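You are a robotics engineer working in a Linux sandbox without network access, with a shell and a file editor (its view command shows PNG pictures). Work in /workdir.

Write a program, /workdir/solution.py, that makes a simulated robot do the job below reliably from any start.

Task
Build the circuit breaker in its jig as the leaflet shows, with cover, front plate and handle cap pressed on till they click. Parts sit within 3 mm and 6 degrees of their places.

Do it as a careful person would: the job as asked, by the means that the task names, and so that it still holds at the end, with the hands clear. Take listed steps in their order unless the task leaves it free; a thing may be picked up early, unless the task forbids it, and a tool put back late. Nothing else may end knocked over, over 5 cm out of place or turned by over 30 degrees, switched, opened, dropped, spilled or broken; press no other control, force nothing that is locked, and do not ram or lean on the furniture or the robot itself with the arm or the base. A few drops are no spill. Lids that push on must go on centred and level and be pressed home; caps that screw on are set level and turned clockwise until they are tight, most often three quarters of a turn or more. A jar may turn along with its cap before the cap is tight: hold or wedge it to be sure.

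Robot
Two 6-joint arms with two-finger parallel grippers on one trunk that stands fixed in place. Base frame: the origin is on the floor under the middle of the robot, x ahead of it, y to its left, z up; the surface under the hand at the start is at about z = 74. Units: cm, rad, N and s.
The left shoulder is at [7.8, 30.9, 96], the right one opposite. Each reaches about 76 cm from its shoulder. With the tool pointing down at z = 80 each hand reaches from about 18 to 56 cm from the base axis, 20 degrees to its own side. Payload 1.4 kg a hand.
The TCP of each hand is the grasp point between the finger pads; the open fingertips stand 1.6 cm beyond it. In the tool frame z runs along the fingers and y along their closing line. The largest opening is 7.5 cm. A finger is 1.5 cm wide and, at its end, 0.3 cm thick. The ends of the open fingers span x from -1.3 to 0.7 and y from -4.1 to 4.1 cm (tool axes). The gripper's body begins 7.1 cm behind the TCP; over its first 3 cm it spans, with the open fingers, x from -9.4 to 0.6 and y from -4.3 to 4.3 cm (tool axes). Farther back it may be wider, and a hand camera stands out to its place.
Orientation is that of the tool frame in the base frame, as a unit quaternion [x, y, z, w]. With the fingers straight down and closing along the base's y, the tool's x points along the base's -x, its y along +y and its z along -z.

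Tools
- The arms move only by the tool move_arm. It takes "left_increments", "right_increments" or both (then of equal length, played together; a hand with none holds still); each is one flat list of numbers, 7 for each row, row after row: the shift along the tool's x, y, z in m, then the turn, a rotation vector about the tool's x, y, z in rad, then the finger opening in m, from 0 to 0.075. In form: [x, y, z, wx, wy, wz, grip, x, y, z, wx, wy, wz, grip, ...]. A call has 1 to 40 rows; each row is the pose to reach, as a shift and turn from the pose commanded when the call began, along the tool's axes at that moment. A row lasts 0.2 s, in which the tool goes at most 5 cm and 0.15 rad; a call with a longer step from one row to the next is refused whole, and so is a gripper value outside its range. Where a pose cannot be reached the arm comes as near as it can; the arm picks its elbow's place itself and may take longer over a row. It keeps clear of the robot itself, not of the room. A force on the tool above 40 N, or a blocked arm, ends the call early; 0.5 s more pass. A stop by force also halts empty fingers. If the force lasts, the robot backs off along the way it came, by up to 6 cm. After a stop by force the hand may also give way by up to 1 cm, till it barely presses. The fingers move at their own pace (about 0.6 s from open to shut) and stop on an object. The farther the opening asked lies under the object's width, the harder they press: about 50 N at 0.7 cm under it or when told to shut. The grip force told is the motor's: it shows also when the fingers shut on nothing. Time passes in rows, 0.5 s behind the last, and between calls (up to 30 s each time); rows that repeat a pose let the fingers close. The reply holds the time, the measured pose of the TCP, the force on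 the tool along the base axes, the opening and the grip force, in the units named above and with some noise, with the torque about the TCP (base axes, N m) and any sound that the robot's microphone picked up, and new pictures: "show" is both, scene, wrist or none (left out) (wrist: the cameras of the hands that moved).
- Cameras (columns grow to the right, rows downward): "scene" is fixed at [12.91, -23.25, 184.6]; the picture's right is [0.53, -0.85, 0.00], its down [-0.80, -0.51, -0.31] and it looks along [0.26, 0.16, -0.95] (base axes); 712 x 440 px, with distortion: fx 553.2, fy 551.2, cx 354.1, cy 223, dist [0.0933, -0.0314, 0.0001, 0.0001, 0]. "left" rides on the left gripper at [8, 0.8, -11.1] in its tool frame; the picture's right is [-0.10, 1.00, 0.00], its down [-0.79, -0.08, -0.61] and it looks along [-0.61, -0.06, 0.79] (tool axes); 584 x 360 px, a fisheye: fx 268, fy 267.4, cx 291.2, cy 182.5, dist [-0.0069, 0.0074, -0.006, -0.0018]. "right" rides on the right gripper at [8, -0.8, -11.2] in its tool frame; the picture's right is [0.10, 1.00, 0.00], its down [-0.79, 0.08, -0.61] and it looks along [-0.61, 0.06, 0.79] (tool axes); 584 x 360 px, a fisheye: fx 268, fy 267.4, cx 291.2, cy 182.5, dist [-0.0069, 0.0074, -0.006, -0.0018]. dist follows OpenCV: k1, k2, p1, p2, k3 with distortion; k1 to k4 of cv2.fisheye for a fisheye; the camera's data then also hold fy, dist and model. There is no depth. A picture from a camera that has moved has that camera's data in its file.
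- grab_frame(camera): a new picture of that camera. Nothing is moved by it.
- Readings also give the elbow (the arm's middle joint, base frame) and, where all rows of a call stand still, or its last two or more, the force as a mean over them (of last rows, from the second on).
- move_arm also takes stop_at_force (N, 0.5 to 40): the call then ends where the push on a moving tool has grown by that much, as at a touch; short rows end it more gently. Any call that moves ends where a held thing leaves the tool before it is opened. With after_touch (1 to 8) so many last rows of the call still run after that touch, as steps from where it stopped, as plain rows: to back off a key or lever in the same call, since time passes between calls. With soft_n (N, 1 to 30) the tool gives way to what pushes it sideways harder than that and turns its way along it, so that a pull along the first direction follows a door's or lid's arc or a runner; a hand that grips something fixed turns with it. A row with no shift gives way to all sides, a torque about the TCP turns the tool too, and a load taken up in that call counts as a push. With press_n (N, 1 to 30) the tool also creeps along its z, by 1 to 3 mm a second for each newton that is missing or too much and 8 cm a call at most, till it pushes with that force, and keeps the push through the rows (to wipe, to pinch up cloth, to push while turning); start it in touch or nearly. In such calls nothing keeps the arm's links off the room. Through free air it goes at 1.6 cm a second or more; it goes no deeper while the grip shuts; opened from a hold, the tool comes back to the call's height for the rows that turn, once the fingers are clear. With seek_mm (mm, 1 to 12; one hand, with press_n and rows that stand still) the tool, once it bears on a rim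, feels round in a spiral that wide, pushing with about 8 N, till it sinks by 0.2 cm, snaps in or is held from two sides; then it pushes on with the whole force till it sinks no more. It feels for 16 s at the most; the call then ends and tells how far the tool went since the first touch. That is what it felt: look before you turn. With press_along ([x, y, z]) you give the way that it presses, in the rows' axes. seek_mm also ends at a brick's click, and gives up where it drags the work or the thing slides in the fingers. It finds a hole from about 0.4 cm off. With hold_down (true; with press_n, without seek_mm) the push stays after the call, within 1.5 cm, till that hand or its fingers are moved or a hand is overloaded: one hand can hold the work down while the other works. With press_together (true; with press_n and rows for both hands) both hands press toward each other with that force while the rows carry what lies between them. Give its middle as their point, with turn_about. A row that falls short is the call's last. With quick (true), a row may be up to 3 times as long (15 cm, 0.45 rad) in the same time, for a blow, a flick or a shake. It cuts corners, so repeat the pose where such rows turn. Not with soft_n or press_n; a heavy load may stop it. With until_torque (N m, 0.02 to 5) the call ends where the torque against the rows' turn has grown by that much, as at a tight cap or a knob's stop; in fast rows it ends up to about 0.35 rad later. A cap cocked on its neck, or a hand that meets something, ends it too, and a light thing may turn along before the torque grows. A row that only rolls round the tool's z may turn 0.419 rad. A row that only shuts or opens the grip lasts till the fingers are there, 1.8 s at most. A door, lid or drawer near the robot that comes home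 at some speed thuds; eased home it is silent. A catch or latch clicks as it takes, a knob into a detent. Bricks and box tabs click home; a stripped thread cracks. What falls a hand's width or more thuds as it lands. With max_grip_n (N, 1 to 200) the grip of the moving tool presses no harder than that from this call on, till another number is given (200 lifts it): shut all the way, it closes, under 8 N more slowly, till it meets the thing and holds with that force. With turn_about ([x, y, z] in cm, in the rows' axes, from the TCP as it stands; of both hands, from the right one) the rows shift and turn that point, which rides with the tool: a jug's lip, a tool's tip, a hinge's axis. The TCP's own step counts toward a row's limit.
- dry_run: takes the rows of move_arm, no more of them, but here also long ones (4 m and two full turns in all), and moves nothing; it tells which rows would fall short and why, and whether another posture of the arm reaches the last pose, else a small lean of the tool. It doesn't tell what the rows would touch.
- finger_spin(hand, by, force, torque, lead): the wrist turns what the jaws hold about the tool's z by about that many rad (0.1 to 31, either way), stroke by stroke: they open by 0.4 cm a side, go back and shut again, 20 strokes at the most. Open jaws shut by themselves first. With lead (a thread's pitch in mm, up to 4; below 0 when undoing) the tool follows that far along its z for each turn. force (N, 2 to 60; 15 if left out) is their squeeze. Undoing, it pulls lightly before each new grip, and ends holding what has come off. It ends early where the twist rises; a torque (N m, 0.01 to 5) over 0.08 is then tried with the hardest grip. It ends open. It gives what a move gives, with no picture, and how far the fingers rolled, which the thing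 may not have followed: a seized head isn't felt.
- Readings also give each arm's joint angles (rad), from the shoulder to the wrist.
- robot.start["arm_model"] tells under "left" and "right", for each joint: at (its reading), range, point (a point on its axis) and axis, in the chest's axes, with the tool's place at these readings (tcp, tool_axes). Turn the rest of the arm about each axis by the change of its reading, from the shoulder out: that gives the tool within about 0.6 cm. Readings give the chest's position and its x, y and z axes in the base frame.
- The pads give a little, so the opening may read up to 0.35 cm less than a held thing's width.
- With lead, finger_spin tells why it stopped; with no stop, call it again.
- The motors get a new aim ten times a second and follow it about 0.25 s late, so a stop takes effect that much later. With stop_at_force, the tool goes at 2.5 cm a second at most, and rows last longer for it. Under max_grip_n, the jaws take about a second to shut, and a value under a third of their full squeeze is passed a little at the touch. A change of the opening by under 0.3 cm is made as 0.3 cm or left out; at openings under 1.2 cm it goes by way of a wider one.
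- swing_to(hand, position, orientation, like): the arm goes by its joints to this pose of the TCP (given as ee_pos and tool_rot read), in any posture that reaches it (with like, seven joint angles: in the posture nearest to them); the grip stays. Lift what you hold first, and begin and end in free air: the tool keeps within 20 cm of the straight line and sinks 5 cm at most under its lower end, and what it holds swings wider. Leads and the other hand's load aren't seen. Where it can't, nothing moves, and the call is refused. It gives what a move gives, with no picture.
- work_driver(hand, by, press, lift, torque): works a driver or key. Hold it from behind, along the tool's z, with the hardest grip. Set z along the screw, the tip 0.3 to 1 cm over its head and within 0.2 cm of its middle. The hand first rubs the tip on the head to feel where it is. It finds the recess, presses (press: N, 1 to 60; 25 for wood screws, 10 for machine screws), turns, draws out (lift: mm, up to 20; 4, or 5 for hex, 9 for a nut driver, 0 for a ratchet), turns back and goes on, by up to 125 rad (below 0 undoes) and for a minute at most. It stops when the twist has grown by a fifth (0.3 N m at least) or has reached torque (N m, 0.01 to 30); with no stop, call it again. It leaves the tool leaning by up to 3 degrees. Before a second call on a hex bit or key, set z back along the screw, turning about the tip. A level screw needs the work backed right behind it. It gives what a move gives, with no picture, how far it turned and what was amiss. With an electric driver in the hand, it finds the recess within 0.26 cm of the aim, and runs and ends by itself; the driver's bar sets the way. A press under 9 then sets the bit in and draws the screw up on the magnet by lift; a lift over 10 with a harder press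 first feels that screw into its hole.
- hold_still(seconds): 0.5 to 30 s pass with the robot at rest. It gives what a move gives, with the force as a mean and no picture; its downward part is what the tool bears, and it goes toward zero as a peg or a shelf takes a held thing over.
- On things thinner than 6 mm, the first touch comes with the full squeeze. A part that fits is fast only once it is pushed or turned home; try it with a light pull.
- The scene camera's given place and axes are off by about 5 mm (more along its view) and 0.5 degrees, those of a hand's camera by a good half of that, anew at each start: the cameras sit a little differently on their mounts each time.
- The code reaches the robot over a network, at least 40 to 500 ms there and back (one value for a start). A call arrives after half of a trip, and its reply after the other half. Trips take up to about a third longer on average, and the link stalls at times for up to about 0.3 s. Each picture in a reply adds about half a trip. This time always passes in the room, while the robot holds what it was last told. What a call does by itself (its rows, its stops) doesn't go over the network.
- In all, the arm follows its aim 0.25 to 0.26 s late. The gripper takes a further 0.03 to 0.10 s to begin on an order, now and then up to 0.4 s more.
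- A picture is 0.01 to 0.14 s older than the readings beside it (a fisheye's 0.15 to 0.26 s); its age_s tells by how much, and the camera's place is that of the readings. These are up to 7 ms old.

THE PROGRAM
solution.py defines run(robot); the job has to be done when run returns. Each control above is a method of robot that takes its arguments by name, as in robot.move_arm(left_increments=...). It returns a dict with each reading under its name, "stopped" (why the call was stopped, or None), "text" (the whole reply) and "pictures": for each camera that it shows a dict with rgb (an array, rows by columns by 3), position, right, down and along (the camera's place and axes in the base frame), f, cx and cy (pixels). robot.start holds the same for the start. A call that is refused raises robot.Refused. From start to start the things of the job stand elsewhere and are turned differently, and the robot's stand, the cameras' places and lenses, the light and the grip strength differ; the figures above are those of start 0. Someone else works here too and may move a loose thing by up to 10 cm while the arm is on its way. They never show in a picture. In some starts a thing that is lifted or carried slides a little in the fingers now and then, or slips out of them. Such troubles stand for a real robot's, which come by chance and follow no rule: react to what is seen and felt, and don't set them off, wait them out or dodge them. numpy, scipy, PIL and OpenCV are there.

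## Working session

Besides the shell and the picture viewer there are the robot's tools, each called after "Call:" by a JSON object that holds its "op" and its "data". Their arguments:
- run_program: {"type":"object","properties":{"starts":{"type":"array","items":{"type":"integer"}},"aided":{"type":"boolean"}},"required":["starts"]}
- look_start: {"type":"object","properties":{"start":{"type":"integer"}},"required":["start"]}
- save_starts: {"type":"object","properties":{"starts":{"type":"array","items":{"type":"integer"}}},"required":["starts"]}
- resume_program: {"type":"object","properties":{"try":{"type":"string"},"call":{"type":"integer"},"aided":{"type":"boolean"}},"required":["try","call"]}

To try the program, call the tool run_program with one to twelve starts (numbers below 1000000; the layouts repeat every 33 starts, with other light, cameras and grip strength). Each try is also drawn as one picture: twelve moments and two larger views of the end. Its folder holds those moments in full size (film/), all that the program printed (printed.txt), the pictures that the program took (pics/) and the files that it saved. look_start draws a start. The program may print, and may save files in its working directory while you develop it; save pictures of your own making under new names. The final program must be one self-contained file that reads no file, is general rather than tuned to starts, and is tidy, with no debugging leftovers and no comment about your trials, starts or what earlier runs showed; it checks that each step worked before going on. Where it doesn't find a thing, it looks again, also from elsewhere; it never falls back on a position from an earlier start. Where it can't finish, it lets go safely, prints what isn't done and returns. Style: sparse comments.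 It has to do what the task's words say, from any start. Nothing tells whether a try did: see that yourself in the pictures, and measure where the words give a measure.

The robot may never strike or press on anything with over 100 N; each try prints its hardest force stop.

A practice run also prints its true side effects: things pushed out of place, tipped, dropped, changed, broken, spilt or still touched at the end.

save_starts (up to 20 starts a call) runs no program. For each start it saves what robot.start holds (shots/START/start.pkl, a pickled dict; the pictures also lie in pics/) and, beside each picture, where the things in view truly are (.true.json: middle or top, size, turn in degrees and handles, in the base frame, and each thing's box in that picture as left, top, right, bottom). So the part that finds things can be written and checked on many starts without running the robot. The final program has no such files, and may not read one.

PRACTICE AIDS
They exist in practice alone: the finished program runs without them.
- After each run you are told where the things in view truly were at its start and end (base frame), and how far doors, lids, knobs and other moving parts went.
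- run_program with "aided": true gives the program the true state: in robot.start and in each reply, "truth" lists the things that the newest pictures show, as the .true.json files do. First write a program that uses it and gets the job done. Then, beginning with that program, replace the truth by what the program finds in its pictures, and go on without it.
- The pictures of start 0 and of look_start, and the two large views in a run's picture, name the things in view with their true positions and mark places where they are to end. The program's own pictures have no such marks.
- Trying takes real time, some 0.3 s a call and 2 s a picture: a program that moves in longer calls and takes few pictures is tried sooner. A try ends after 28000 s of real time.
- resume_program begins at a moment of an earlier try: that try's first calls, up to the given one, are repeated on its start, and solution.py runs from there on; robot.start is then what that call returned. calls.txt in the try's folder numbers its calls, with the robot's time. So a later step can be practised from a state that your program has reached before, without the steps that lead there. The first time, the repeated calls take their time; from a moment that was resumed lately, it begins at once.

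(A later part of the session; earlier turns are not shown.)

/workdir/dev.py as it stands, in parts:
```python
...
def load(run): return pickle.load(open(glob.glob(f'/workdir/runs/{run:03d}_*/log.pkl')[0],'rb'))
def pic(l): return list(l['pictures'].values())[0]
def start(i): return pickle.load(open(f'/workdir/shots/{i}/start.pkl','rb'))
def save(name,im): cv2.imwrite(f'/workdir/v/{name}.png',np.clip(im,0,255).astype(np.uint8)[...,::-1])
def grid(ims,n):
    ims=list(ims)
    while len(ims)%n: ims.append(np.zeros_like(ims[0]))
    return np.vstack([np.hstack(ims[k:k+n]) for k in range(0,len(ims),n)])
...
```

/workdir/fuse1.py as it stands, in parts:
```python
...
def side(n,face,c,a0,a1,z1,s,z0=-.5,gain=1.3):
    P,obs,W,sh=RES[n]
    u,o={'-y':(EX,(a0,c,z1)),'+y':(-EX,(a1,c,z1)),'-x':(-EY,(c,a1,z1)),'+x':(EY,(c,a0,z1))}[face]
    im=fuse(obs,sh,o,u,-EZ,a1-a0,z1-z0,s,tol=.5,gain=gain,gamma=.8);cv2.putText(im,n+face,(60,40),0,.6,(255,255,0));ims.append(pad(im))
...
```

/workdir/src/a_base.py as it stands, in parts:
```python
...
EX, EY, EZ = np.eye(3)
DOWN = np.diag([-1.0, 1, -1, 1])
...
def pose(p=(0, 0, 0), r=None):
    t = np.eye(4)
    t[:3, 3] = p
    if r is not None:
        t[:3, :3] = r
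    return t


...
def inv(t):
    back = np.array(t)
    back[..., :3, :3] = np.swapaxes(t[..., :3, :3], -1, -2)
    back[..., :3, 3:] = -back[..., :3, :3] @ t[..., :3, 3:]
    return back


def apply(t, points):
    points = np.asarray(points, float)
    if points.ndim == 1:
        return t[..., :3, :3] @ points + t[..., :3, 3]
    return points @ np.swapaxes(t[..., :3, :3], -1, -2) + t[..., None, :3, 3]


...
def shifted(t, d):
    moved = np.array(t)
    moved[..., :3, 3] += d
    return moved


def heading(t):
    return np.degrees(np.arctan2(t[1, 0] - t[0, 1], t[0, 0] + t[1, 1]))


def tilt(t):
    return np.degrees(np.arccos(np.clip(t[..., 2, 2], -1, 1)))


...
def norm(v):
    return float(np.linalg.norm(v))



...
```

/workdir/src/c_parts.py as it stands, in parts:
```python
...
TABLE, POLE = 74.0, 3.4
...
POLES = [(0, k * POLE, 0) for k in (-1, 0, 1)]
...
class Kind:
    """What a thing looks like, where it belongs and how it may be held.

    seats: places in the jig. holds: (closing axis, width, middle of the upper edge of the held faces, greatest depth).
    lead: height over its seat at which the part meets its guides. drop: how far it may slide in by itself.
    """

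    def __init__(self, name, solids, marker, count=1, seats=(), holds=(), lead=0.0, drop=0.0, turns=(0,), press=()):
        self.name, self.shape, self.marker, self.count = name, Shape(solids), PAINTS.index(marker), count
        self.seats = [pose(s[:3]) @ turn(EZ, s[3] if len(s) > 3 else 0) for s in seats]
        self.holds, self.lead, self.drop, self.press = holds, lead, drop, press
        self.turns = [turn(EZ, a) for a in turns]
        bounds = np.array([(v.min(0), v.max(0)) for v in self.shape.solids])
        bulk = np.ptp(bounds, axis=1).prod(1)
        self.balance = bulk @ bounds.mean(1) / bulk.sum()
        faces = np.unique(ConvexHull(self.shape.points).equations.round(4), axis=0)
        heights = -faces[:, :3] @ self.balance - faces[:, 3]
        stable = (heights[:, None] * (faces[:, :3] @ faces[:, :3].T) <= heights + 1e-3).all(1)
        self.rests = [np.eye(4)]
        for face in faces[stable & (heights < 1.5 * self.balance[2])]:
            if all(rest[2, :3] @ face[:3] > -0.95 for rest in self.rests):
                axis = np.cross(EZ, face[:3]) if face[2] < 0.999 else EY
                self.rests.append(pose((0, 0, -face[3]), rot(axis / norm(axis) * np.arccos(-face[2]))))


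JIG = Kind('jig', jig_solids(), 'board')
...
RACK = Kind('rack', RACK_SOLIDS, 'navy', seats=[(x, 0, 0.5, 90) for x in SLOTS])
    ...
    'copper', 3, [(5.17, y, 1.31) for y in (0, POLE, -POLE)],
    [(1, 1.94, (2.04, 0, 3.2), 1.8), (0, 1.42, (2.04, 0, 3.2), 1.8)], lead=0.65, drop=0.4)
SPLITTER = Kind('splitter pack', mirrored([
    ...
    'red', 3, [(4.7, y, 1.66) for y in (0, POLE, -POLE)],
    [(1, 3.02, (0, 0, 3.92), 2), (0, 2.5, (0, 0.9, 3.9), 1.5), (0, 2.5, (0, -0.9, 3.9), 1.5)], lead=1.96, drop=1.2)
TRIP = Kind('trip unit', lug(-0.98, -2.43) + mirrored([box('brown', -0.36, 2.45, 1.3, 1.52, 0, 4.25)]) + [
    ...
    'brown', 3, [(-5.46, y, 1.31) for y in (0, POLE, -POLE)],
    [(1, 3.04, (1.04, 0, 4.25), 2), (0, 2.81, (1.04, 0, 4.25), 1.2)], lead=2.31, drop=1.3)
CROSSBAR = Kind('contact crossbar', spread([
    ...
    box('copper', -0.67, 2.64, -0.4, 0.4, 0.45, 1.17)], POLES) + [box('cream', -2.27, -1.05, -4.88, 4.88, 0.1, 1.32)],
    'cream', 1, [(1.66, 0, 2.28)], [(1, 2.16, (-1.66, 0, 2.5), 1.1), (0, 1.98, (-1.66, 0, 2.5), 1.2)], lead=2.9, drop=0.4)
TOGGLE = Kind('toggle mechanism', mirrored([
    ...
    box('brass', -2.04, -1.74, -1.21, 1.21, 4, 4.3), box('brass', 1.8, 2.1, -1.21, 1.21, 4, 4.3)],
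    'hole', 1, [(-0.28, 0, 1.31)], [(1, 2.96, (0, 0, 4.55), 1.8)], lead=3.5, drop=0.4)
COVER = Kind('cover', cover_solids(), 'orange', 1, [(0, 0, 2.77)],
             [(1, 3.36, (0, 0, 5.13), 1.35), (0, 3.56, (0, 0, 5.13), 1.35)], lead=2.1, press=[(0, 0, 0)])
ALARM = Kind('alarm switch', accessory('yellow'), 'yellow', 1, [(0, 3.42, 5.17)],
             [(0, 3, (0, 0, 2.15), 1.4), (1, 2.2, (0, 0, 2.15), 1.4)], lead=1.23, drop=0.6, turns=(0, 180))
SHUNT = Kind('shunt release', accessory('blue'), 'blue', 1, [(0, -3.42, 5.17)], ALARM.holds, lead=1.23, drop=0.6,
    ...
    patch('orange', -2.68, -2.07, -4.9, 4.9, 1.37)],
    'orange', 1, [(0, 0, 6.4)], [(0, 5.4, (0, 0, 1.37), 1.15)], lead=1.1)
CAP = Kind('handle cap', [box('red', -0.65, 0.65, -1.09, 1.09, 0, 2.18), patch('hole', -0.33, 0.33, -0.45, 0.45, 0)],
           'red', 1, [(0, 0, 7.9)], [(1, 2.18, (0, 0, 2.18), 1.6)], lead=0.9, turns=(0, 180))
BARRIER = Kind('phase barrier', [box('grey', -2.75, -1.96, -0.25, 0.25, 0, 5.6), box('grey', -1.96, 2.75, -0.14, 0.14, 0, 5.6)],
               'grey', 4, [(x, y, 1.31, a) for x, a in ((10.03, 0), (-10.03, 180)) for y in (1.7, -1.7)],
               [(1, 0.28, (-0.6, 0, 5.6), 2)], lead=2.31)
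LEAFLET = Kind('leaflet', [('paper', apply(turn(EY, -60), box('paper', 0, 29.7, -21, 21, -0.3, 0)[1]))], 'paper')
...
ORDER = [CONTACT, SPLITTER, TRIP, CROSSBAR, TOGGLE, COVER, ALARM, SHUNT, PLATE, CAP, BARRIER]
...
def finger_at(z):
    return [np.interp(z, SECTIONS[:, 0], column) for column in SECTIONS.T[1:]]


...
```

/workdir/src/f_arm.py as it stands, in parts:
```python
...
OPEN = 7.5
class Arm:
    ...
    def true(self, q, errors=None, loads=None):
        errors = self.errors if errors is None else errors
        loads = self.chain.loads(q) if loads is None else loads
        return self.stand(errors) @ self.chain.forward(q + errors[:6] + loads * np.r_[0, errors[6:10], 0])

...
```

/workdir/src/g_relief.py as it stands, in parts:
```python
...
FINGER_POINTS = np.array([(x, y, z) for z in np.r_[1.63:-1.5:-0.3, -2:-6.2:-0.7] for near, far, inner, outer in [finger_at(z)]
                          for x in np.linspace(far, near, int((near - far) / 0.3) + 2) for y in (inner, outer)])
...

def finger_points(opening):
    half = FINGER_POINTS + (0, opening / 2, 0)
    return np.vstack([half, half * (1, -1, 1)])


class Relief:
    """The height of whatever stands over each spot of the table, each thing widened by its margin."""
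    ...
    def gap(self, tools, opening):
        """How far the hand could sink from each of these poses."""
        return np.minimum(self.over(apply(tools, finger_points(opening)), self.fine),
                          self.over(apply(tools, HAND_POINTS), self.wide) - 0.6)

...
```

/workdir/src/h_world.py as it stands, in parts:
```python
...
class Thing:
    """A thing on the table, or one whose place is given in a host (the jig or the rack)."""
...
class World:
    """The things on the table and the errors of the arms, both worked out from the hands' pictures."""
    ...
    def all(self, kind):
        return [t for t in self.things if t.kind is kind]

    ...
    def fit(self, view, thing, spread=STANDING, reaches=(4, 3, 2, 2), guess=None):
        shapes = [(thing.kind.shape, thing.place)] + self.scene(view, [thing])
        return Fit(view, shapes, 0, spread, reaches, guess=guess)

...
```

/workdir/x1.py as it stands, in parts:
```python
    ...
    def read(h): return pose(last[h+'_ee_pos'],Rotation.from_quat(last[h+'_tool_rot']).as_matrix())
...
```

View /workdir/start0/pics/000_scene.png

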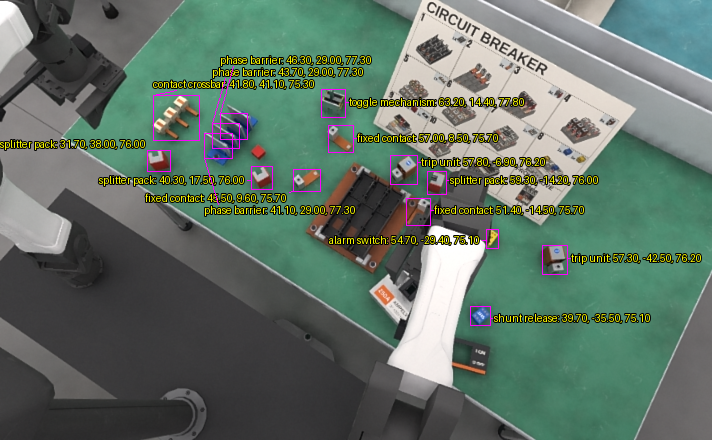

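```bash
cd /workdir && ls v | head -100; cat t3.py; ls runs; ls runs/011_start5 ; cat runs/011_start5/calls.txt | head -10; python -c "
import json
print(json.dumps(json.load(open('shots/0/pics/000_scene.true.json')))[:3000])"
```

```text
a.png
b.png
m0.png
m12.png
m18.png
m6.png
from dev import *
def render(v,things):
    u,vv=np.meshgrid(np.arange(584),np.arange(360));d,p,n,w=cast(things,v.place[:3,3],v.rays(np.stack([u,vv],-1)));return tone(p,n).reshape(360,584,3)
def crop(im,c,w,size=200):
    s=size/w;o=np.array(c)-w/2;return cv2.warpAffine(np.float32(im),np.array([[s,0,-o[0]*s],[0,s,-o[1]*s]]),(size,size),flags=cv2.INTER_CUBIC)
if __name__=='__main__':
    w,V=surveyed('runs/010_start31');find_leaflet(w,V);ims=[]
    for kind,spot in ((SPLITTER,(32.2,2.3)),(SPLITTER,(52.4,-5.5)),(SPLITTER,(38,2.2)),(PLATE,(27,-43)),(CAP,(29,24.5)),(SHUNT,(38,-51))):
        spot=np.array([*spot,74.]);sc,t,S=recognise(w,V,kind,spot,2.5,kind.rests[:2 if kind is CAP else 1]);vs=clearest(w,V,spot+EZ*1.5,3)[:3]
        print(kind.name,sc,t and (t.middle,heading(t.place)))
        for v in vs:
            c=v.pixels(spot+EZ*1.5)[0];ims+=[crop(v.rgb,c,110),crop(render(v,[(kind.shape,t.place)] if t else []),c,110)]
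            if t: print('   ',[(round(s,2),round(f[0].score,2)) for s,f in [judge(w,t,[v],1.)]])
    save('a',grid(ims,6))
002_start1
004_start0
005_start0
006_start0
007_start37
008_start37
009_start37
010_start13
010_start2
010_start31
011_start15
011_start20
011_start23
011_start26
011_start32
011_start5
011_start7
011_start9
calls.txt
film
film.png
log.pkl
pics
printed.txt
solution.py
1 3.0 s move_arm
2 6.2 s move_arm
3 6.4 s grab_frame
4 9.0 s move_arm
5 9.1 s grab_frame
6 12.3 s move_arm
7 12.6 s grab_frame
8 15.2 s move_arm
9 15.3 s grab_frame
10 18.3 s move_arm
{"time_s": 0.0, "things": [{"name": "fixed contact", "centre": [51.4, -14.5, 75.7], "size": [2.0, 5.5, 3.4], "yaw": -91.0, "tilt": 0, "foot_top_z": [74.0, 77.4], "box": [406, 198, 430, 225]}, {"name": "splitter pack", "centre": [59.3, -14.2, 76.0], "size": [3.0, 2.6, 4.0], "yaw": -168.0, "tilt": 0, "foot_top_z": [74.0, 78.0], "box": [427, 171, 446, 194]}, {"name": "trip unit", "centre": [57.8, -6.9, 76.2], "size": [3.0, 4.9, 4.4], "yaw": -110.0, "tilt": 0, "foot_top_z": [74.0, 78.4], "box": [390, 155, 417, 184]}, {"name": "fixed contact", "centre": [57.0, 8.5, 75.7], "size": [2.0, 5.5, 3.4], "yaw": -5.0, "tilt": 0, "foot_top_z": [74.0, 77.4], "box": [328, 125, 353, 152]}, {"name": "splitter pack", "centre": [31.7, 38.0, 76.0], "size": [3.0, 2.6, 4.0], "yaw": 139.0, "tilt": 0, "foot_top_z": [74.0, 78.0], "box": [147, 150, 170, 171]}, {"name": "trip unit", "centre": [54.4, -19.5, 76.2], "size": [3.0, 4.9, 4.4], "yaw": 90.0, "tilt": 0, "foot_top_z": [74.0, 78.4]}, {"name": "fixed contact", "centre": [45.5, 9.6, 75.7], "size": [2.0, 5.5, 3.4], "yaw": 72.0, "tilt": 0, "foot_top_z": [74.0, 77.4], "box": [293, 169, 320, 191]}, {"name": "splitter pack", "centre": [40.3, 17.5, 76.0], "size": [3.0, 2.6, 4.0], "yaw":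 155.0, "tilt": 0, "foot_top_z": [74.0, 78.0], "box": [251, 166, 272, 189]}, {"name": "trip unit", "centre": [57.3, -42.5, 76.2], "size": [3.0, 4.9, 4.4], "yaw": -52.0, "tilt": 0, "foot_top_z": [74.0, 78.4], "box": [542, 245, 567, 274]}, {"name": "contact crossbar", "centre": [41.8, 41.1, 75.3], "size": [9.8, 5.3, 2.6], "yaw": 178.0, "tilt": 0, "foot_top_z": [74.0, 76.6], "box": [153, 95, 199, 140]}, {"name": "toggle mechanism", "centre": [63.2, 14.4, 77.8], "size": [3.0, 4.3, 7.5], "yaw": 11.0, "tilt": 0, "foot_top_z": [74.0, 81.5], "box": [321, 89, 345, 117]}, {"name": "alarm switch", "centre": [54.7, -29.4, 75.1], "size": [2.2, 3.0, 2.2], "yaw": 84.0, "tilt": 0, "foot_top_z": [74.0, 76.2], "box": [486, 229, 498, 248]}, {"name": "shunt release", "centre": [39.7, -35.5, 75.1], "size": [2.2, 3.0, 2.2], "yaw": 71.0, "tilt": 0, "foot_top_z": [74.0, 76.2], "box": [470, 306, 490, 325]}, {"name": "phase barrier", "centre": [41.1, 29.0, 77.3], "size": [0.5, 5.5, 5.6], "yaw": 0.0, "tilt": 0, "foot_top_z": [74.5, 80.1], "box": [204, 133, 232, 158]}, {"name": "phase barrier", "centre": [43.7, 29.0, 77.3], "size": [0.5, 5.5, 5.6], "yaw": 0.0, "tilt": 0, "foot_top_z": [74.5, 80.1], "box": [212, 123, 239, 148]}, {"name": "phase barrier", "centre": [46.3, 29.0, 77.3], "size": [0.5, 5.5, 5.6], "yaw": 0.0, "tilt": 0, "foot_top_z": [74.5, 80.1], "box": [220, 113, 247, 139]}]}
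```

```bash
cd /workdir && export OMP_NUM_THREADS=1 OPENBLAS_NUM_THREADS=1 && python -c "
from dev import *
L=load(5)
print(type(L),len(L))
for i,l in enumerate(L):
    print(i,[k for k in l.keys()][:4], l.get('tag'), list(l.get('pictures',{}).keys()))
" | head -60; ls runs/005_start0/pics | head -40
```

```text
<class 'list'> 24
0 ['stopped', 'text', 'taken', 'pictures'] 23 ['right']
1 ['stopped', 'text', 'taken', 'pictures'] 23 ['right']
2 ['stopped', 'text', 'taken', 'pictures'] 22 ['right']
3 ['stopped', 'text', 'taken', 'pictures'] 22 ['right']
4 ['stopped', 'text', 'taken', 'pictures'] 21 ['right']
5 ['stopped', 'text', 'taken', 'pictures'] 21 ['right']
6 ['stopped', 'text', 'taken', 'pictures'] 20 ['right']
7 ['stopped', 'text', 'taken', 'pictures'] 20 ['right']
8 ['stopped', 'text', 'taken', 'pictures'] 10 ['right']
9 ['stopped', 'text', 'taken', 'pictures'] 10 ['right']
10 ['stopped', 'text', 'taken', 'pictures'] 11 ['right']
11 ['stopped', 'text', 'taken', 'pictures'] 11 ['right']
12 ['stopped', 'text', 'taken', 'pictures'] 12 ['right']
13 ['stopped', 'text', 'taken', 'pictures'] 12 ['right']
14 ['stopped', 'text', 'taken', 'pictures'] 13 ['right']
15 ['stopped', 'text', 'taken', 'pictures'] 13 ['right']
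16 ['stopped', 'text', 'taken', 'pictures'] 03 ['right']
17 ['stopped', 'text', 'taken', 'pictures'] 03 ['right']
18 ['stopped', 'text', 'taken', 'pictures'] 02 ['right']
19 ['stopped', 'text', 'taken', 'pictures'] 02 ['right']
20 ['stopped', 'text', 'taken', 'pictures'] 01 ['right']
21 ['stopped', 'text', 'taken', 'pictures'] 01 ['right']
22 ['stopped', 'text', 'taken', 'pictures'] 00 ['right']
23 ['stopped', 'text', 'taken', 'pictures'] 00 ['right']
000_left.json
000_left.png
000_right.json
000_right.png
000_scene.json
000_scene.png
005_right.json
005_right.png
006_right.json
006_right.png
008_right.json
008_right.png
009_right.json
009_right.png
011_right.json
011_right.png
013_right.json
013_right.png
015_right.json
015_right.png
016_right.json
016_right.png
018_right.json
018_right.png
019_right.json
019_right.png
022_right.json
022_right.png
023_right.json
023_right.png
025_right.json
025_right.png
026_right.json
026_right.png
029_right.json
029_right.png
030_right.json
030_right.png
032_right.json
032_right.png
```

```bash
cd /workdir && export OMP_NUM_THREADS=1 OPENBLAS_NUM_THREADS=1 && python -c "
from dev import *
L=load(5)
ims={}
for l in L: ims[l['tag']]=pic(l)['rgb']
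def c(t): 
    im=ims[t][0:260,142:442];return cv2.resize(im,(450,390),interpolation=cv2.INTER_CUBIC)
save('a',grid([c(t) for t in ('00','01','02','03','10','11','12','13','20','21','22','23')],4))
"
```

```text
(no output)
```

View /workdir/v/a.png

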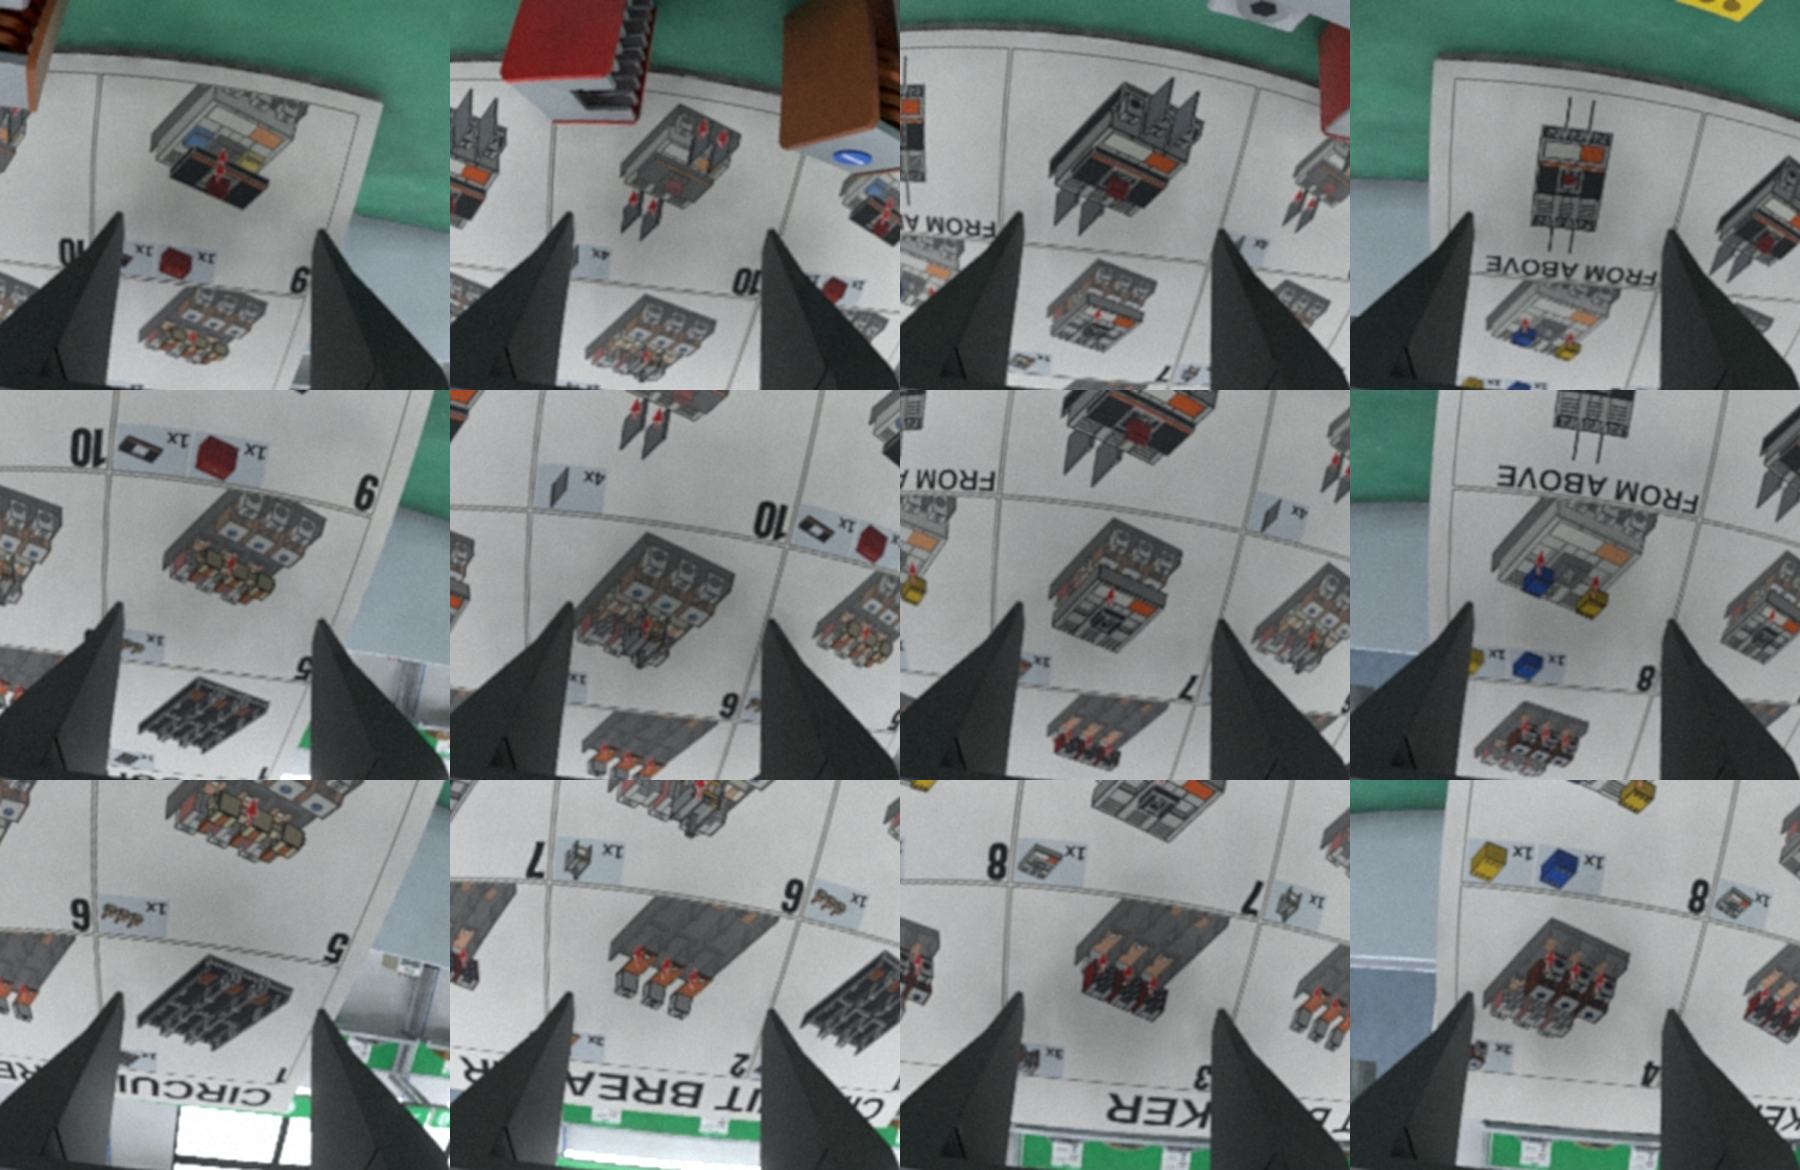

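```bash
cd /workdir && python - <<'E'
import re
s=open('src/c_parts.py').read()
s=s.replace('''    seats: places in the jig. holds: (closing axis, width, middle of the upper edge of the held faces, greatest depth).
''','''    seats: places in the jig. holds: (closing axes, reluctance, bounds of the block that is held).
''')
s=s.replace("[(1, 1.94, (2.04, 0, 3.2), 1.8), (0, 1.42, (2.04, 0, 3.2), 1.8)]","[('xy', 0, 1.33, 2.75, -0.97, 0.97, 0, 3.2)]")
s=s.replace("[(1, 3.02, (0, 0, 3.92), 2), (0, 2.5, (0, 0.9, 3.9), 1.5), (0, 2.5, (0, -0.9, 3.9), 1.5)]",
 "[('y', 0, -1.26, 1.28, -1.51, 1.51, 0, 3.92), ('x', 0.2, -1.26, 1.28, 0.65, 1.51, 0, 3.9),\n     ('x', 0.2, -1.26, 1.28, -1.51, -0.65, 0, 3.9)]")
s=s.replace("[(1, 3.04, (1.04, 0, 4.25), 2), (0, 2.81, (1.04, 0, 4.25), 1.2)]","[('y', 0, -0.36, 2.45, -1.52, 1.52, 0, 4.25), ('x', 0.3, -0.36, 2.45, -1.52, 1.52, 0, 4.25),\n     ('y', 0.3, -2.43, -0.98, -0.97, 0.97, 0, 3.2)]")
s=s.replace("[(1, 2.16, (-1.66, 0, 2.5), 1.1), (0, 1.98, (-1.66, 0, 2.5), 1.2)]","[('xy', 0, -2.65, -0.67, y - 1.08, y + 1.08, 0, 2.5) for _, y, _ in POLES]")
s=s.replace("[(1, 2.96, (0, 0, 4.55), 1.8)]","[('y', 0, -2.14, 2.14, -1.48, 1.48, 2.3, 4.55), ('xy', 1, 0, 0.52, -0.39, 0.39, 4.55, 7.45)]")
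s=s.replace("[(1, 3.36, (0, 0, 5.13), 1.35), (0, 3.56, (0, 0, 5.13), 1.35)]","[('xy', 0, -1.78, 1.78, -1.68, 1.68, 3.63, 5.13)]")
s=s.replace("[(0, 3, (0, 0, 2.15), 1.4), (1, 2.2, (0, 0, 2.15), 1.4)]","[('xy', 0, -1.5, 1.5, -1.1, 1.1, 0, 2.15)]")
s=s.replace("[(0, 5.4, (0, 0, 1.37), 1.15)]","[('x', 0, -2.7, 2.7, -5.03, 5.03, 0, 1.37)]")
s=s.replace("[(1, 2.18, (0, 0, 2.18), 1.6)]","[('xy', 0, -0.65, 0.65, -1.09, 1.09, 0, 2.18)]")
s=s.replace("[(1, 0.28, (-0.6, 0, 5.6), 2)]","[('y', 0, -1.96, 2.75, -0.14, 0.14, 0, 5.6), ('x', 1, -2.75, 2.75, -0.25, 0.25, 0, 5.6)]")
open('src/c_parts.py','w').write(s)
s=open('src/g_relief.py').read()
s=s.replace('''def finger_points(opening):
    half = FINGER_POINTS + (0, opening / 2, 0)
    return np.vstack([half, half * (1, -1, 1)])
''','''def finger_points(opening):
    half = FINGER_POINTS + np.multiply.outer(opening, EY / 2)[..., None, :]
    return np.concatenate([half, half * (1, -1, 1)], -2)
''')
open('src/g_relief.py','w').write(s)
E
cat > src/j_plan.py <<'E'


# ---------------------------------------------------------------- planning a move

PAD = np.array([(x, 0, z) for z in np.arange(1.58, -0.8, -0.1) for x in np.arange(0.55, finger_at(z)[1], -0.1)])
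SPREADS = np.array([2.2, 1.5, 0.9])
BENCH = pose((50, 0, TABLE))


class Grasps:
    """The ways to hold a kind of part: the tool's poses in the part's frame, with widths and costs."""

    def __init__(self, kind):
        found, self.kind = [], kind
        for n, (axes, reluctance, *bounds) in enumerate(kind.holds):
            lo, hi = np.reshape(bounds, (3, 2)).T
            for axis, lean, flip in itertools.product(map('xy'.index, axes), range(-180, 180, 15), (0, 180)):
                tool = turn(EZ, 90 * (1 - axis)) @ turn(EY, lean) @ DOWN @ turn(EZ, flip)
                ticks = [np.linspace(a, b, 2 * int((b - a) / 0.6) + 3) for a, b in zip(lo, hi)]
                ticks[axis], ticks[2] = [(lo[axis] + hi[axis]) / 2], np.arange(hi[2] - 0.1, lo[2], -0.2)
                tools = np.array([shifted(tool, tip - 1.63 * tool[:3, 2]) for tip in itertools.product(*ticks)])
                pads = apply(tools, PAD)
                on = ((pads > lo) & (pads < hi)).all(2)
                area = on.sum(1) * 0.01 + 1e-9
                middle = (pads * on[..., None]).sum(1) * 0.01 / area[:, None]
                cost = reluctance + 1.2 / area + 0.3 * np.linalg.norm((middle - kind.balance)[:, :2], axis=1)
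                good = (area > 0.7) & (on[:, -len(PAD) // 8:].mean(1) < 0.2)
                found += [(t, hi[axis] - lo[axis], c, hash((n, axis, lean, flip))) for t, c in zip(tools[good], cost[good])]
        self.poses, self.width, self.cost, self.family = map(np.array, zip(*found))

    @functools.lru_cache(None)
    def spread(self, rest):
        """How much wider than the part the fingers may open round it as it lies; 0 where they don't fit."""
        place = BENCH @ self.kind.rests[rest]
        relief, tools, spread = Relief([(self.kind.shape, place, 0)]), place @ self.poses, np.zeros(len(self.cost))
        i = np.flatnonzero((tools[:, 2, 2] < -0.3) & (np.abs(tools[:, 2, 1]) < 0.1))
        i = i[relief.gap(tools[i], self.width[i] + 0.3) > 0.2]
        for more in SPREADS[::-1]:
            i = i[relief.gap(tools[i], np.minimum(self.width[i] + more + 0.3, OPEN)) > 0.2]
            spread[i] = more
        return spread


grasps_of = functools.lru_cache(None)(Grasps)


def rest_of(kind, place):
    return int(np.argmax([rest[2, :3] @ place[2, :3] for rest in kind.rests]))


def strain(arm, tools, rise, fussy=1.0):
    """What it costs to work at these poses and up to that far over them."""
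    room = np.minimum(arm.room(tools), arm.room(shifted(tools, EZ * rise)))
    return np.where(room > 0.03, fussy * (tilt(tools @ DOWN) / 45) ** 2 + 0.03 / np.maximum(room, 0.03), np.inf)


def reach_in(grasps, place, relief, i):
    """For the grasps i of a part that lies there: the cost of how tight it is, and the opening to come with."""
    tools, own = place @ grasps.poses[i], grasps.spread(rest_of(grasps.kind, place))[i]
    spread, left = np.zeros(len(i)), np.flatnonzero(own > 0)
    for more in np.r_[0.3, SPREADS[::-1]]:
        left = left[(own[left] >= more) & (relief.gap(tools[left], np.minimum(grasps.width[i[left]] + more, OPEN)) > 0.2)]
        spread[left] = more
    return np.where(spread > 0.5, 0.5 / np.maximum(spread, 0.5) ** 2, np.inf), np.minimum(grasps.width[i] + spread, OPEN)


class Plan:
    """One move of a part, with one hand: to its seat, or to a spot from where that can be done."""

    def __init__(self, cost, thing, arm, grasps, i, opening, goal, drop=None):
        self.cost, self.thing, self.arm, self.opening, self.goal, self.drop = cost, thing, arm, opening, goal, drop
        self.grasp, self.width = grasps.poses[i], grasps.width[i]


def seatings(world, kind, seat):
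    """For each arm and each way round: (arm, goal, cost of each grasp, how far each must let the part drop)."""
    grasps, relief, found = grasps_of(kind), world.relief(), []
    i = np.flatnonzero(grasps.spread(0) > 0)
    for goal in seat @ np.array(kind.turns):
        tools = world.all(JIG)[0].place @ goal @ grasps.poses
        drop = np.full(len(tools), np.inf)
        drop[i] = np.maximum(0.15 - relief.gap(tools[i], grasps.width[i] + 0.5), 0)
        cost = np.where(drop <= kind.drop, grasps.cost + np.minimum(drop, 9), np.inf)
        found += [(arm, goal, cost + strain(arm, tools, kind.lead + 2, 2), drop) for arm in world.arms]
    return found


def takings(world, thing):
    grasps, relief = grasps_of(thing.kind), world.relief([thing])
    cost, opening = reach_in(grasps, thing.place, relief, np.arange(len(grasps.cost)))
    return {arm: cost + strain(arm, thing.place @ grasps.poses, 3) for arm in world.arms}, opening


def direct(world, thing, seated):
    taken, opening = takings(world, thing)
    plans = []
    for arm, goal, cost, drop in seated:
        i = np.argmin(cost + taken[arm])
        plans.append(Plan(cost[i] + taken[arm][i], thing, arm, grasps_of(thing.kind), i, opening[i], goal, drop[i]))
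    return min(plans, key=lambda p: p.cost)


def free_spots(world, thing, relief):
    taken = (relief.fine[::5, ::5] > TABLE).astype(np.uint8)
    clear = cv2.distanceTransform(1 - taken, cv2.DIST_L2, 3) / 2
    x, y = np.indices(clear.shape) / 2 + Relief.CORNER[:, None, None]
    merit = np.minimum(clear - norm(np.ptp(thing.kind.shape.points, axis=0)[:2]) / 2, 4) - np.hypot(x - 40, y / 2) / 50
    merit[(x < 25) | (x > 58) | (np.abs(y) > 45)], spots = -9, []
    while len(spots) < 16 and merit.max() > 0.6:
        i = np.unravel_index(merit.argmax(), merit.shape)
        spots.append(np.array([x[i], y[i], TABLE]))
        merit[np.hypot(x - x[i], y - y[i]) < 8] = -9
    return spots


def leaders(grasps, cost):
    """The cheapest grasp of each family."""
    order = np.argsort(cost)[:np.isfinite(cost).sum()]
    return order[np.unique(grasps.family[order], return_index=True)[1]]


def relay(world, thing, seated):
    """The best first move of two, by way of a free spot on the table."""
    kind, grasps, relief = thing.kind, grasps_of(thing.kind), world.relief([thing])
    taken, opening = takings(world, thing)
    places = np.array([shifted(t, spot - apply(t, kind.shape.centre) * (1, 1, 0)) for spot in free_spots(world, thing, relief)
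                       for t in (turn(EZ, a) for a in range(0, 360, 15))])

    def leg(options):
        legs = []
        for arm, cost in options:
            i = leaders(grasps, np.where(grasps.spread(0) > 0, cost, np.inf))
            if len(i):
                legs.append((arm, i, cost[i] + strain(arm, places[:, None] @ grasps.poses[i], 3)))
        return legs

    def checked(legs, k):
        found = [(np.inf, None, 0)]
        for arm, i, cost in legs:
            few = np.argsort(cost[k])[:6]
            total = cost[k, few] + reach_in(grasps, places[k], relief, i[few])[0]
            found.append((total.min(), arm, i[few[total.argmin()]]))
        return min(found, key=lambda f: f[0])

    first, second = leg([(arm, cost + grasps.cost) for arm, cost in taken.items()]), leg([(s[0], s[2]) for s in seated])
    best = Plan(np.inf, thing, None, grasps, 0, 0, None)
    if len(places) and first and second:
        far = np.linalg.norm(places[:, :3, 3] - thing.place[:3, 3], axis=1) / 100
        bound = far + 0.5 * np.min([c.min(1) for *_, c in first], 0) + np.min([c.min(1) for *_, c in second], 0)
        for k in np.argsort(bound)[:60]:
            if bound[k] + 1 < best.cost:
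                cost, arm, i = checked(first, k)
                total = 1 + far[k] + 0.5 * cost + checked(second, k)[0]
                if total < best.cost:
                    best = Plan(total, thing, arm, grasps, i, opening[i], places[k])
    return best


def plan_move(world, things, seat):
    seated = seatings(world, things[0].kind, seat)
    best = min((direct(world, thing, seated) for thing in things), key=lambda p: p.cost)
    if best.cost > 3.5 and things[0].kind is not BARRIER:
        best = min([best] + [relay(world, thing, seated) for thing in things], key=lambda p: p.cost)
    return best
E
cat > t6.py <<'E'
from dev import *
KINDS={k.name:k for k in ORDER+[JIG,RACK,LEAFLET]}
class R0:
    def __init__(s,n): s.start=start(n)
def stocked(n):
    w=World(R0(n));d=pickle.load(open(f'stock/{n}.pkl','rb'))
    w.things=[Thing(KINDS[k],p) for k,p in d['things']]
    for t in w.all(BARRIER): t.host=w.all(RACK)[0];t.local=inv(t.host.place)@t.local
    for a,(e,m) in zip(w.arms,d['arms']): a.errors,a.mount=e,m
    return w
def show(w,p):
    if not np.isfinite(p.cost): return 'NONE@%s/%d'%(p.thing.middle[:2].round(),heading(p.thing.place))
    g=p.grasp;a=p.thing.place@g;b=(w.all(JIG)[0].place@p.goal if p.drop is not None else p.goal)@g
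    return '%s%s%.0f/%.0f%s=%.1f'%(p.arm.side[0].upper(),'xy'[int(abs(g[1,1])>.5)],tilt(a@DOWN),tilt(b@DOWN),'>' if p.drop is None else 'd%.1f'%p.drop if p.drop>0 else '',p.cost)
def dry(w,kinds=ORDER):
    jig=w.all(JIG)[0];out=[]
    for kind in kinds:
        o=[]
        for seat in kind.seats:
            for _ in range(3):
                loose=[t for t in w.all(kind) if t.host is not jig]
                if not loose: break
                p=plan_move(w,loose,seat);o.append(show(w,p));w.things.remove(p.thing)
                if p.drop is None and np.isfinite(p.cost): w.things.append(Thing(kind,p.goal))
                else: w.things.append(Thing(kind,seat,jig));break
        out.append(kind.name[:4]+' '+' '.join(o))
    return out
if __name__=='__main__':
    t0=time.time()
    for k in ORDER: print(k.name,len(grasps_of(k).cost),(grasps_of(k).spread(0)>0).sum(),len(k.rests),round(time.time()-t0,1))
    for f in sorted(glob.glob('stock/*.pkl')):
        n=int(f[6:-4]);w=stocked(n);t0=time.time();o=dry(w);print(n,w.all(JIG)[0].middle[:2].round(),round(time.time()-t0),'s',' | '.join(o));sys.stdout.flush()
E
export OMP_NUM_THREADS=1 OPENBLAS_NUM_THREADS=1; time python t6.py
```

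```text
fixed contact 6880 1632 5 0.7
splitter pack 8952 2404 6 1.6
trip unit 13786 1816 7 2.8
contact crossbar 19812 1166 3 4.0
toggle mechanism 6796 2362 8 4.8
cover 5342 1058 2 5.2
alarm switch 6972 1516 6 5.8
shunt release 6972 1516 6 6.3
front plate 5328 916 2 6.9
handle cap 5092 1018 6 7.3
phase barrier 8350 1927 6 8.3
13 [55. -6.] 27 s fixe Ry45/45d0.2=5.0 Ly45/45d0.2=5.3 Lx0/0>=4.9 Ry30/30d0.3=3.3 | spli Ry30/30d0.0=2.1 Ly45/45d1.1=5.8 NONE@[79. 17.]/47 | trip Ry15/15=1.1 Ry30/30>=4.8 Rx15/15=2.4 NONE@[68.  7.]/-76 | cont Lx0/0>=3.3 Rx15/15=1.6 | togg Ly0/0>=3.0 Ry15/15=1.5 | cove Rx15/15=1.3 | alar Rx15/15d0.5=2.1 | shun Rx0/0d0.3=1.6 | fron Rx0/0>=3.3 Rx15/15=1.5 | hand Ry45/45>=4.2 Rx15/15=1.1 | phas NONE@[51. 28.]/88 NONE@[54. 28.]/88 Ly15/15=1.0 NONE@[59. 28.]/88
15 [ 39. -15.] 18 s fixe Rx0/0=0.8 Ly30/30d0.3=3.4 Ly0/0>=2.4 Rx0/0=0.7 | spli Ry0/0=0.8 Rx15/15d0.1=2.5 Ly45/45>=4.8 Ry0/0d1.1=2.2 | trip Ry0/0=0.6 Rx0/0=2.0 Rx0/0=2.2 | cont Rx15/15=1.5 | togg Ly15/15d0.0=1.4 | cove Rx0/0=0.8 | alar Rx15/15d0.5=1.8 | shun Rx0/0d0.3=1.3 | fron Rx0/0=0.9 | hand Ly30/30=3.2 | phas Ry30/30=1.9 Ry30/30=2.0 Ly0/0=0.7 Ly0/0=0.7
2 [50. -9.] 27 s fixe Ry30/30d0.3=3.3 Ly0/0>=4.2 Rx30/30d0.1=2.5 Lx15/15>=3.5 Rx15/15d0.0=1.6 | spli Ry30/30d0.0=2.0 Rx30/30d0.1=3.5 Ly30/30>=4.4 Rx0/0d0.4=2.3 | trip Rx15/15=2.7 Ry30/30>=4.1 Rx0/0=2.0 Lx45/45=5.4 | cont Rx0/0=1.1 | togg Ly15/15>=2.8 Ry15/15=1.1 | cove Rx0/0=1.0 | alar NONE@[ 66. -13.]/2 | shun Rx0/0d0.3=1.3 | fron Rx0/0=1.1 | hand Rx30/30=2.4 | phas NONE@[45. 24.]/90 NONE@[48. 25.]/90 Ly15/15=0.9 Ly15/15=1.8
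20 [45. -6.] 23 s fixe Ly15/15>=3.0 Rx15/15=1.1 Ly30/30d0.3=3.3 Ry30/30>=3.3 Rx0/0=1.0 | spli Ry15/15d0.1=1.0 Lx30/30d0.1=3.5 Ly15/15>=4.0 Rx0/0d0.4=2.3 | trip Ry15/15=1.1 Rx0/0=2.2 Ry15/15d1.2=2.8 | cont Lx15/15=2.6 | togg Ry15/15d0.1=1.1 | cove Ry0/0=0.8 | alar Rx0/0d0.3=1.3 | shun Rx15/15d0.3=1.8 | fron Rx0/0=1.0 | hand Ly45/45>=3.8 Rx0/0=0.6 | phas Ly45/45=4.2 Ly45/45=4.3 Ly0/0=0.6 Ly0/0=0.8
23 [40. -9.] 18 s fixe Ly30/30d0.3=3.3 Lx15/15d0.2=1.9 Lx0/0>=2.3 Rx0/0=0.8 | spli Ry0/0=0.7 Lx15/15d0.1=2.5 Rx30/30d0.1=3.4 | trip Ry0/0=0.8 Ry0/0d1.2=2.5 Ry0/0d1.2=2.6 | cont Lx15/15=1.5 | togg Ry15/15=1.1 | cove Ry0/0=0.8 | alar Rx0/0d0.3=1.3 | shun Rx0/0d0.3=1.3 | fron Rx0/0=1.0 | hand Lx15/15=1.1 | phas Ly30/30=2.1 Ry45/45=4.0 Ly0/0=0.6 Ly0/0=0.6
26 [ 39. -10.] 18 s fixe Rx15/15=1.1 Rx0/0=1.3 Rx15/15=1.3 | spli Ry0/0=0.6 Lx15/15d0.1=2.5 Rx15/15d0.3=2.7 | trip Ry0/0=0.6 Rx0/0=2.0 Rx0/0=2.1 | cont Rx0/0=1.1 | togg Ly15/15=1.2 | cove Rx0/0=0.8 | alar Rx0/0d0.3=1.3 | shun Rx0/0d0.3=1.3 | fron Rx0/0=1.3 | hand Ly45/45>=3.8 Rx0/0=0.6 | phas Ly30/30=2.1 Ry45/45=4.0 Ly0/0=0.6 Ly0/0=0.6
31 [39. -9.] 16 s fixe Rx15/15d0.0=1.4 Lx15/15=1.5 Lx30/30=2.4 | spli Ry0/0=0.7 Rx0/0d0.4=2.3 Ry15/15d1.0=3.0 | trip Ry0/0=0.6 Rx0/0=2.0 Rx15/15=2.3 | cont Rx0/0=1.0 | togg Ly15/15d0.0=1.1 | cove Rx0/0=0.8 | alar Rx0/0d0.3=1.3 | shun Rx0/0d0.3=1.3 | fron Rx0/0=1.4 | hand NONE@[28. 26.]/36 | phas Ly30/30=2.3 Ry45/45=4.0 Ly0/0=0.6 Ly0/0=0.6
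32 [55. -3.] 35 s fixe Rx0/0>=6.5 Ry45/45d0.2=5.0 Ly45/45d0.2=5.2 Ly0/0>=6.5 Ry45/45d0.2=5.0 | spli Ry30/30d0.0=3.2 Ly45/45d1.1=5.7 Ly15/15>=5.7 Ry30/30d1.2=4.2 | trip Ry15/15=1.1 Ry30/30d0.5=3.9 NONE@[ 69. -20.]/-44 | cont Lx0/0>=4.3 Rx30/30=2.5 | togg Ly0/0>=3.7 Ry30/30d0.1=2.2 | cove Rx30/30=2.7 | alar Rx30/30d0.5=3.9 | shun Ry15/15>=4.2 Rx15/15d0.5=2.6 | fron Rx30/30=2.3 | hand Ly45/45>=5.2 Rx30/30=2.0 | phas NONE@[50. 31.]/90 NONE@[53. 31.]/90 Ly15/15=0.9 NONE@[58. 31.]/90
5 [ 39. -21.] 22 s fixe Rx15/15=1.2 Rx15/15d0.0=2.2 Ly30/30>=2.8 Rx0/0=0.7 | spli Ry0/0=0.7 Ry15/15d1.0=3.3 Ly0/0>=3.8 Ry0/0d1.1=2.2 | trip Ry0/0=0.6 Rx0/0=2.2 Ry15/15d0.5=3.0 | cont Rx0/0=1.0 | togg Ry15/15=1.4 | cove Rx0/0=0.8 | alar Rx0/0d0.3=1.3 | shun Rx0/0d0.3=1.3 | fron Rx0/0=1.0 | hand NONE@[ 24. -14.]/108 | phas Ry15/15=1.0 Ry30/30=1.9 Ly15/15=1.2 Rx30/30=4.4
7 [ 45. -11.] 25 s fixe Ry30/30d0.3=3.3 Ly30/30>=3.3 Rx15/15=1.1 Lx30/30>=3.1 Rx0/0=0.9 | spli Rx15/15d0.1=2.5 Rx15/15d0.1=2.6 Ly45/45>=5.1 Rx0/0d0.4=2.3 | trip Ry0/0=0.7 Rx0/0=2.0 Rx15/15=2.4 | cont Rx0/0=1.0 | togg Ry45/45>=3.2 Ry0/0d0.0=0.6 | cove Ry0/0=0.8 | alar Ry30/30>=3.4 Rx0/0d0.3=1.3 | shun Rx0/0d0.3=1.4 | fron Rx0/0=1.0 | hand Rx30/30=2.0 | phas Ry45/45=4.5 NONE@[44. 23.]/90 Ly15/15=0.9 Ly15/15=1.1
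9 [45. -5.] 21 s fixe Ry30/30d0.3=3.3 Lx30/30=2.3 NONE@[60.  4.]/-40 | spli Ry15/15d0.1=1.1 Lx15/15d0.2=2.9 Ly0/0>=3.9 Rx0/0d0.4=2.5 | trip Ry0/0=0.7 Rx0/0=2.0 Rx0/0=2.0 | cont Rx0/0=1.7 | togg Ly15/15=1.3 | cove Rx0/0=0.9 | alar Rx0/0d0.3=1.7 | shun Rx30/30d0.4=3.0 | fron Rx0/0=1.1 | hand NONE@[35. 26.]/15 | phas Ly45/45=3.9 Ly45/45=4.0 Ly0/0=0.6 Ly0/0=0.7
real	4m18.630s
user	3m55.694s
sys	0m22.812s
```

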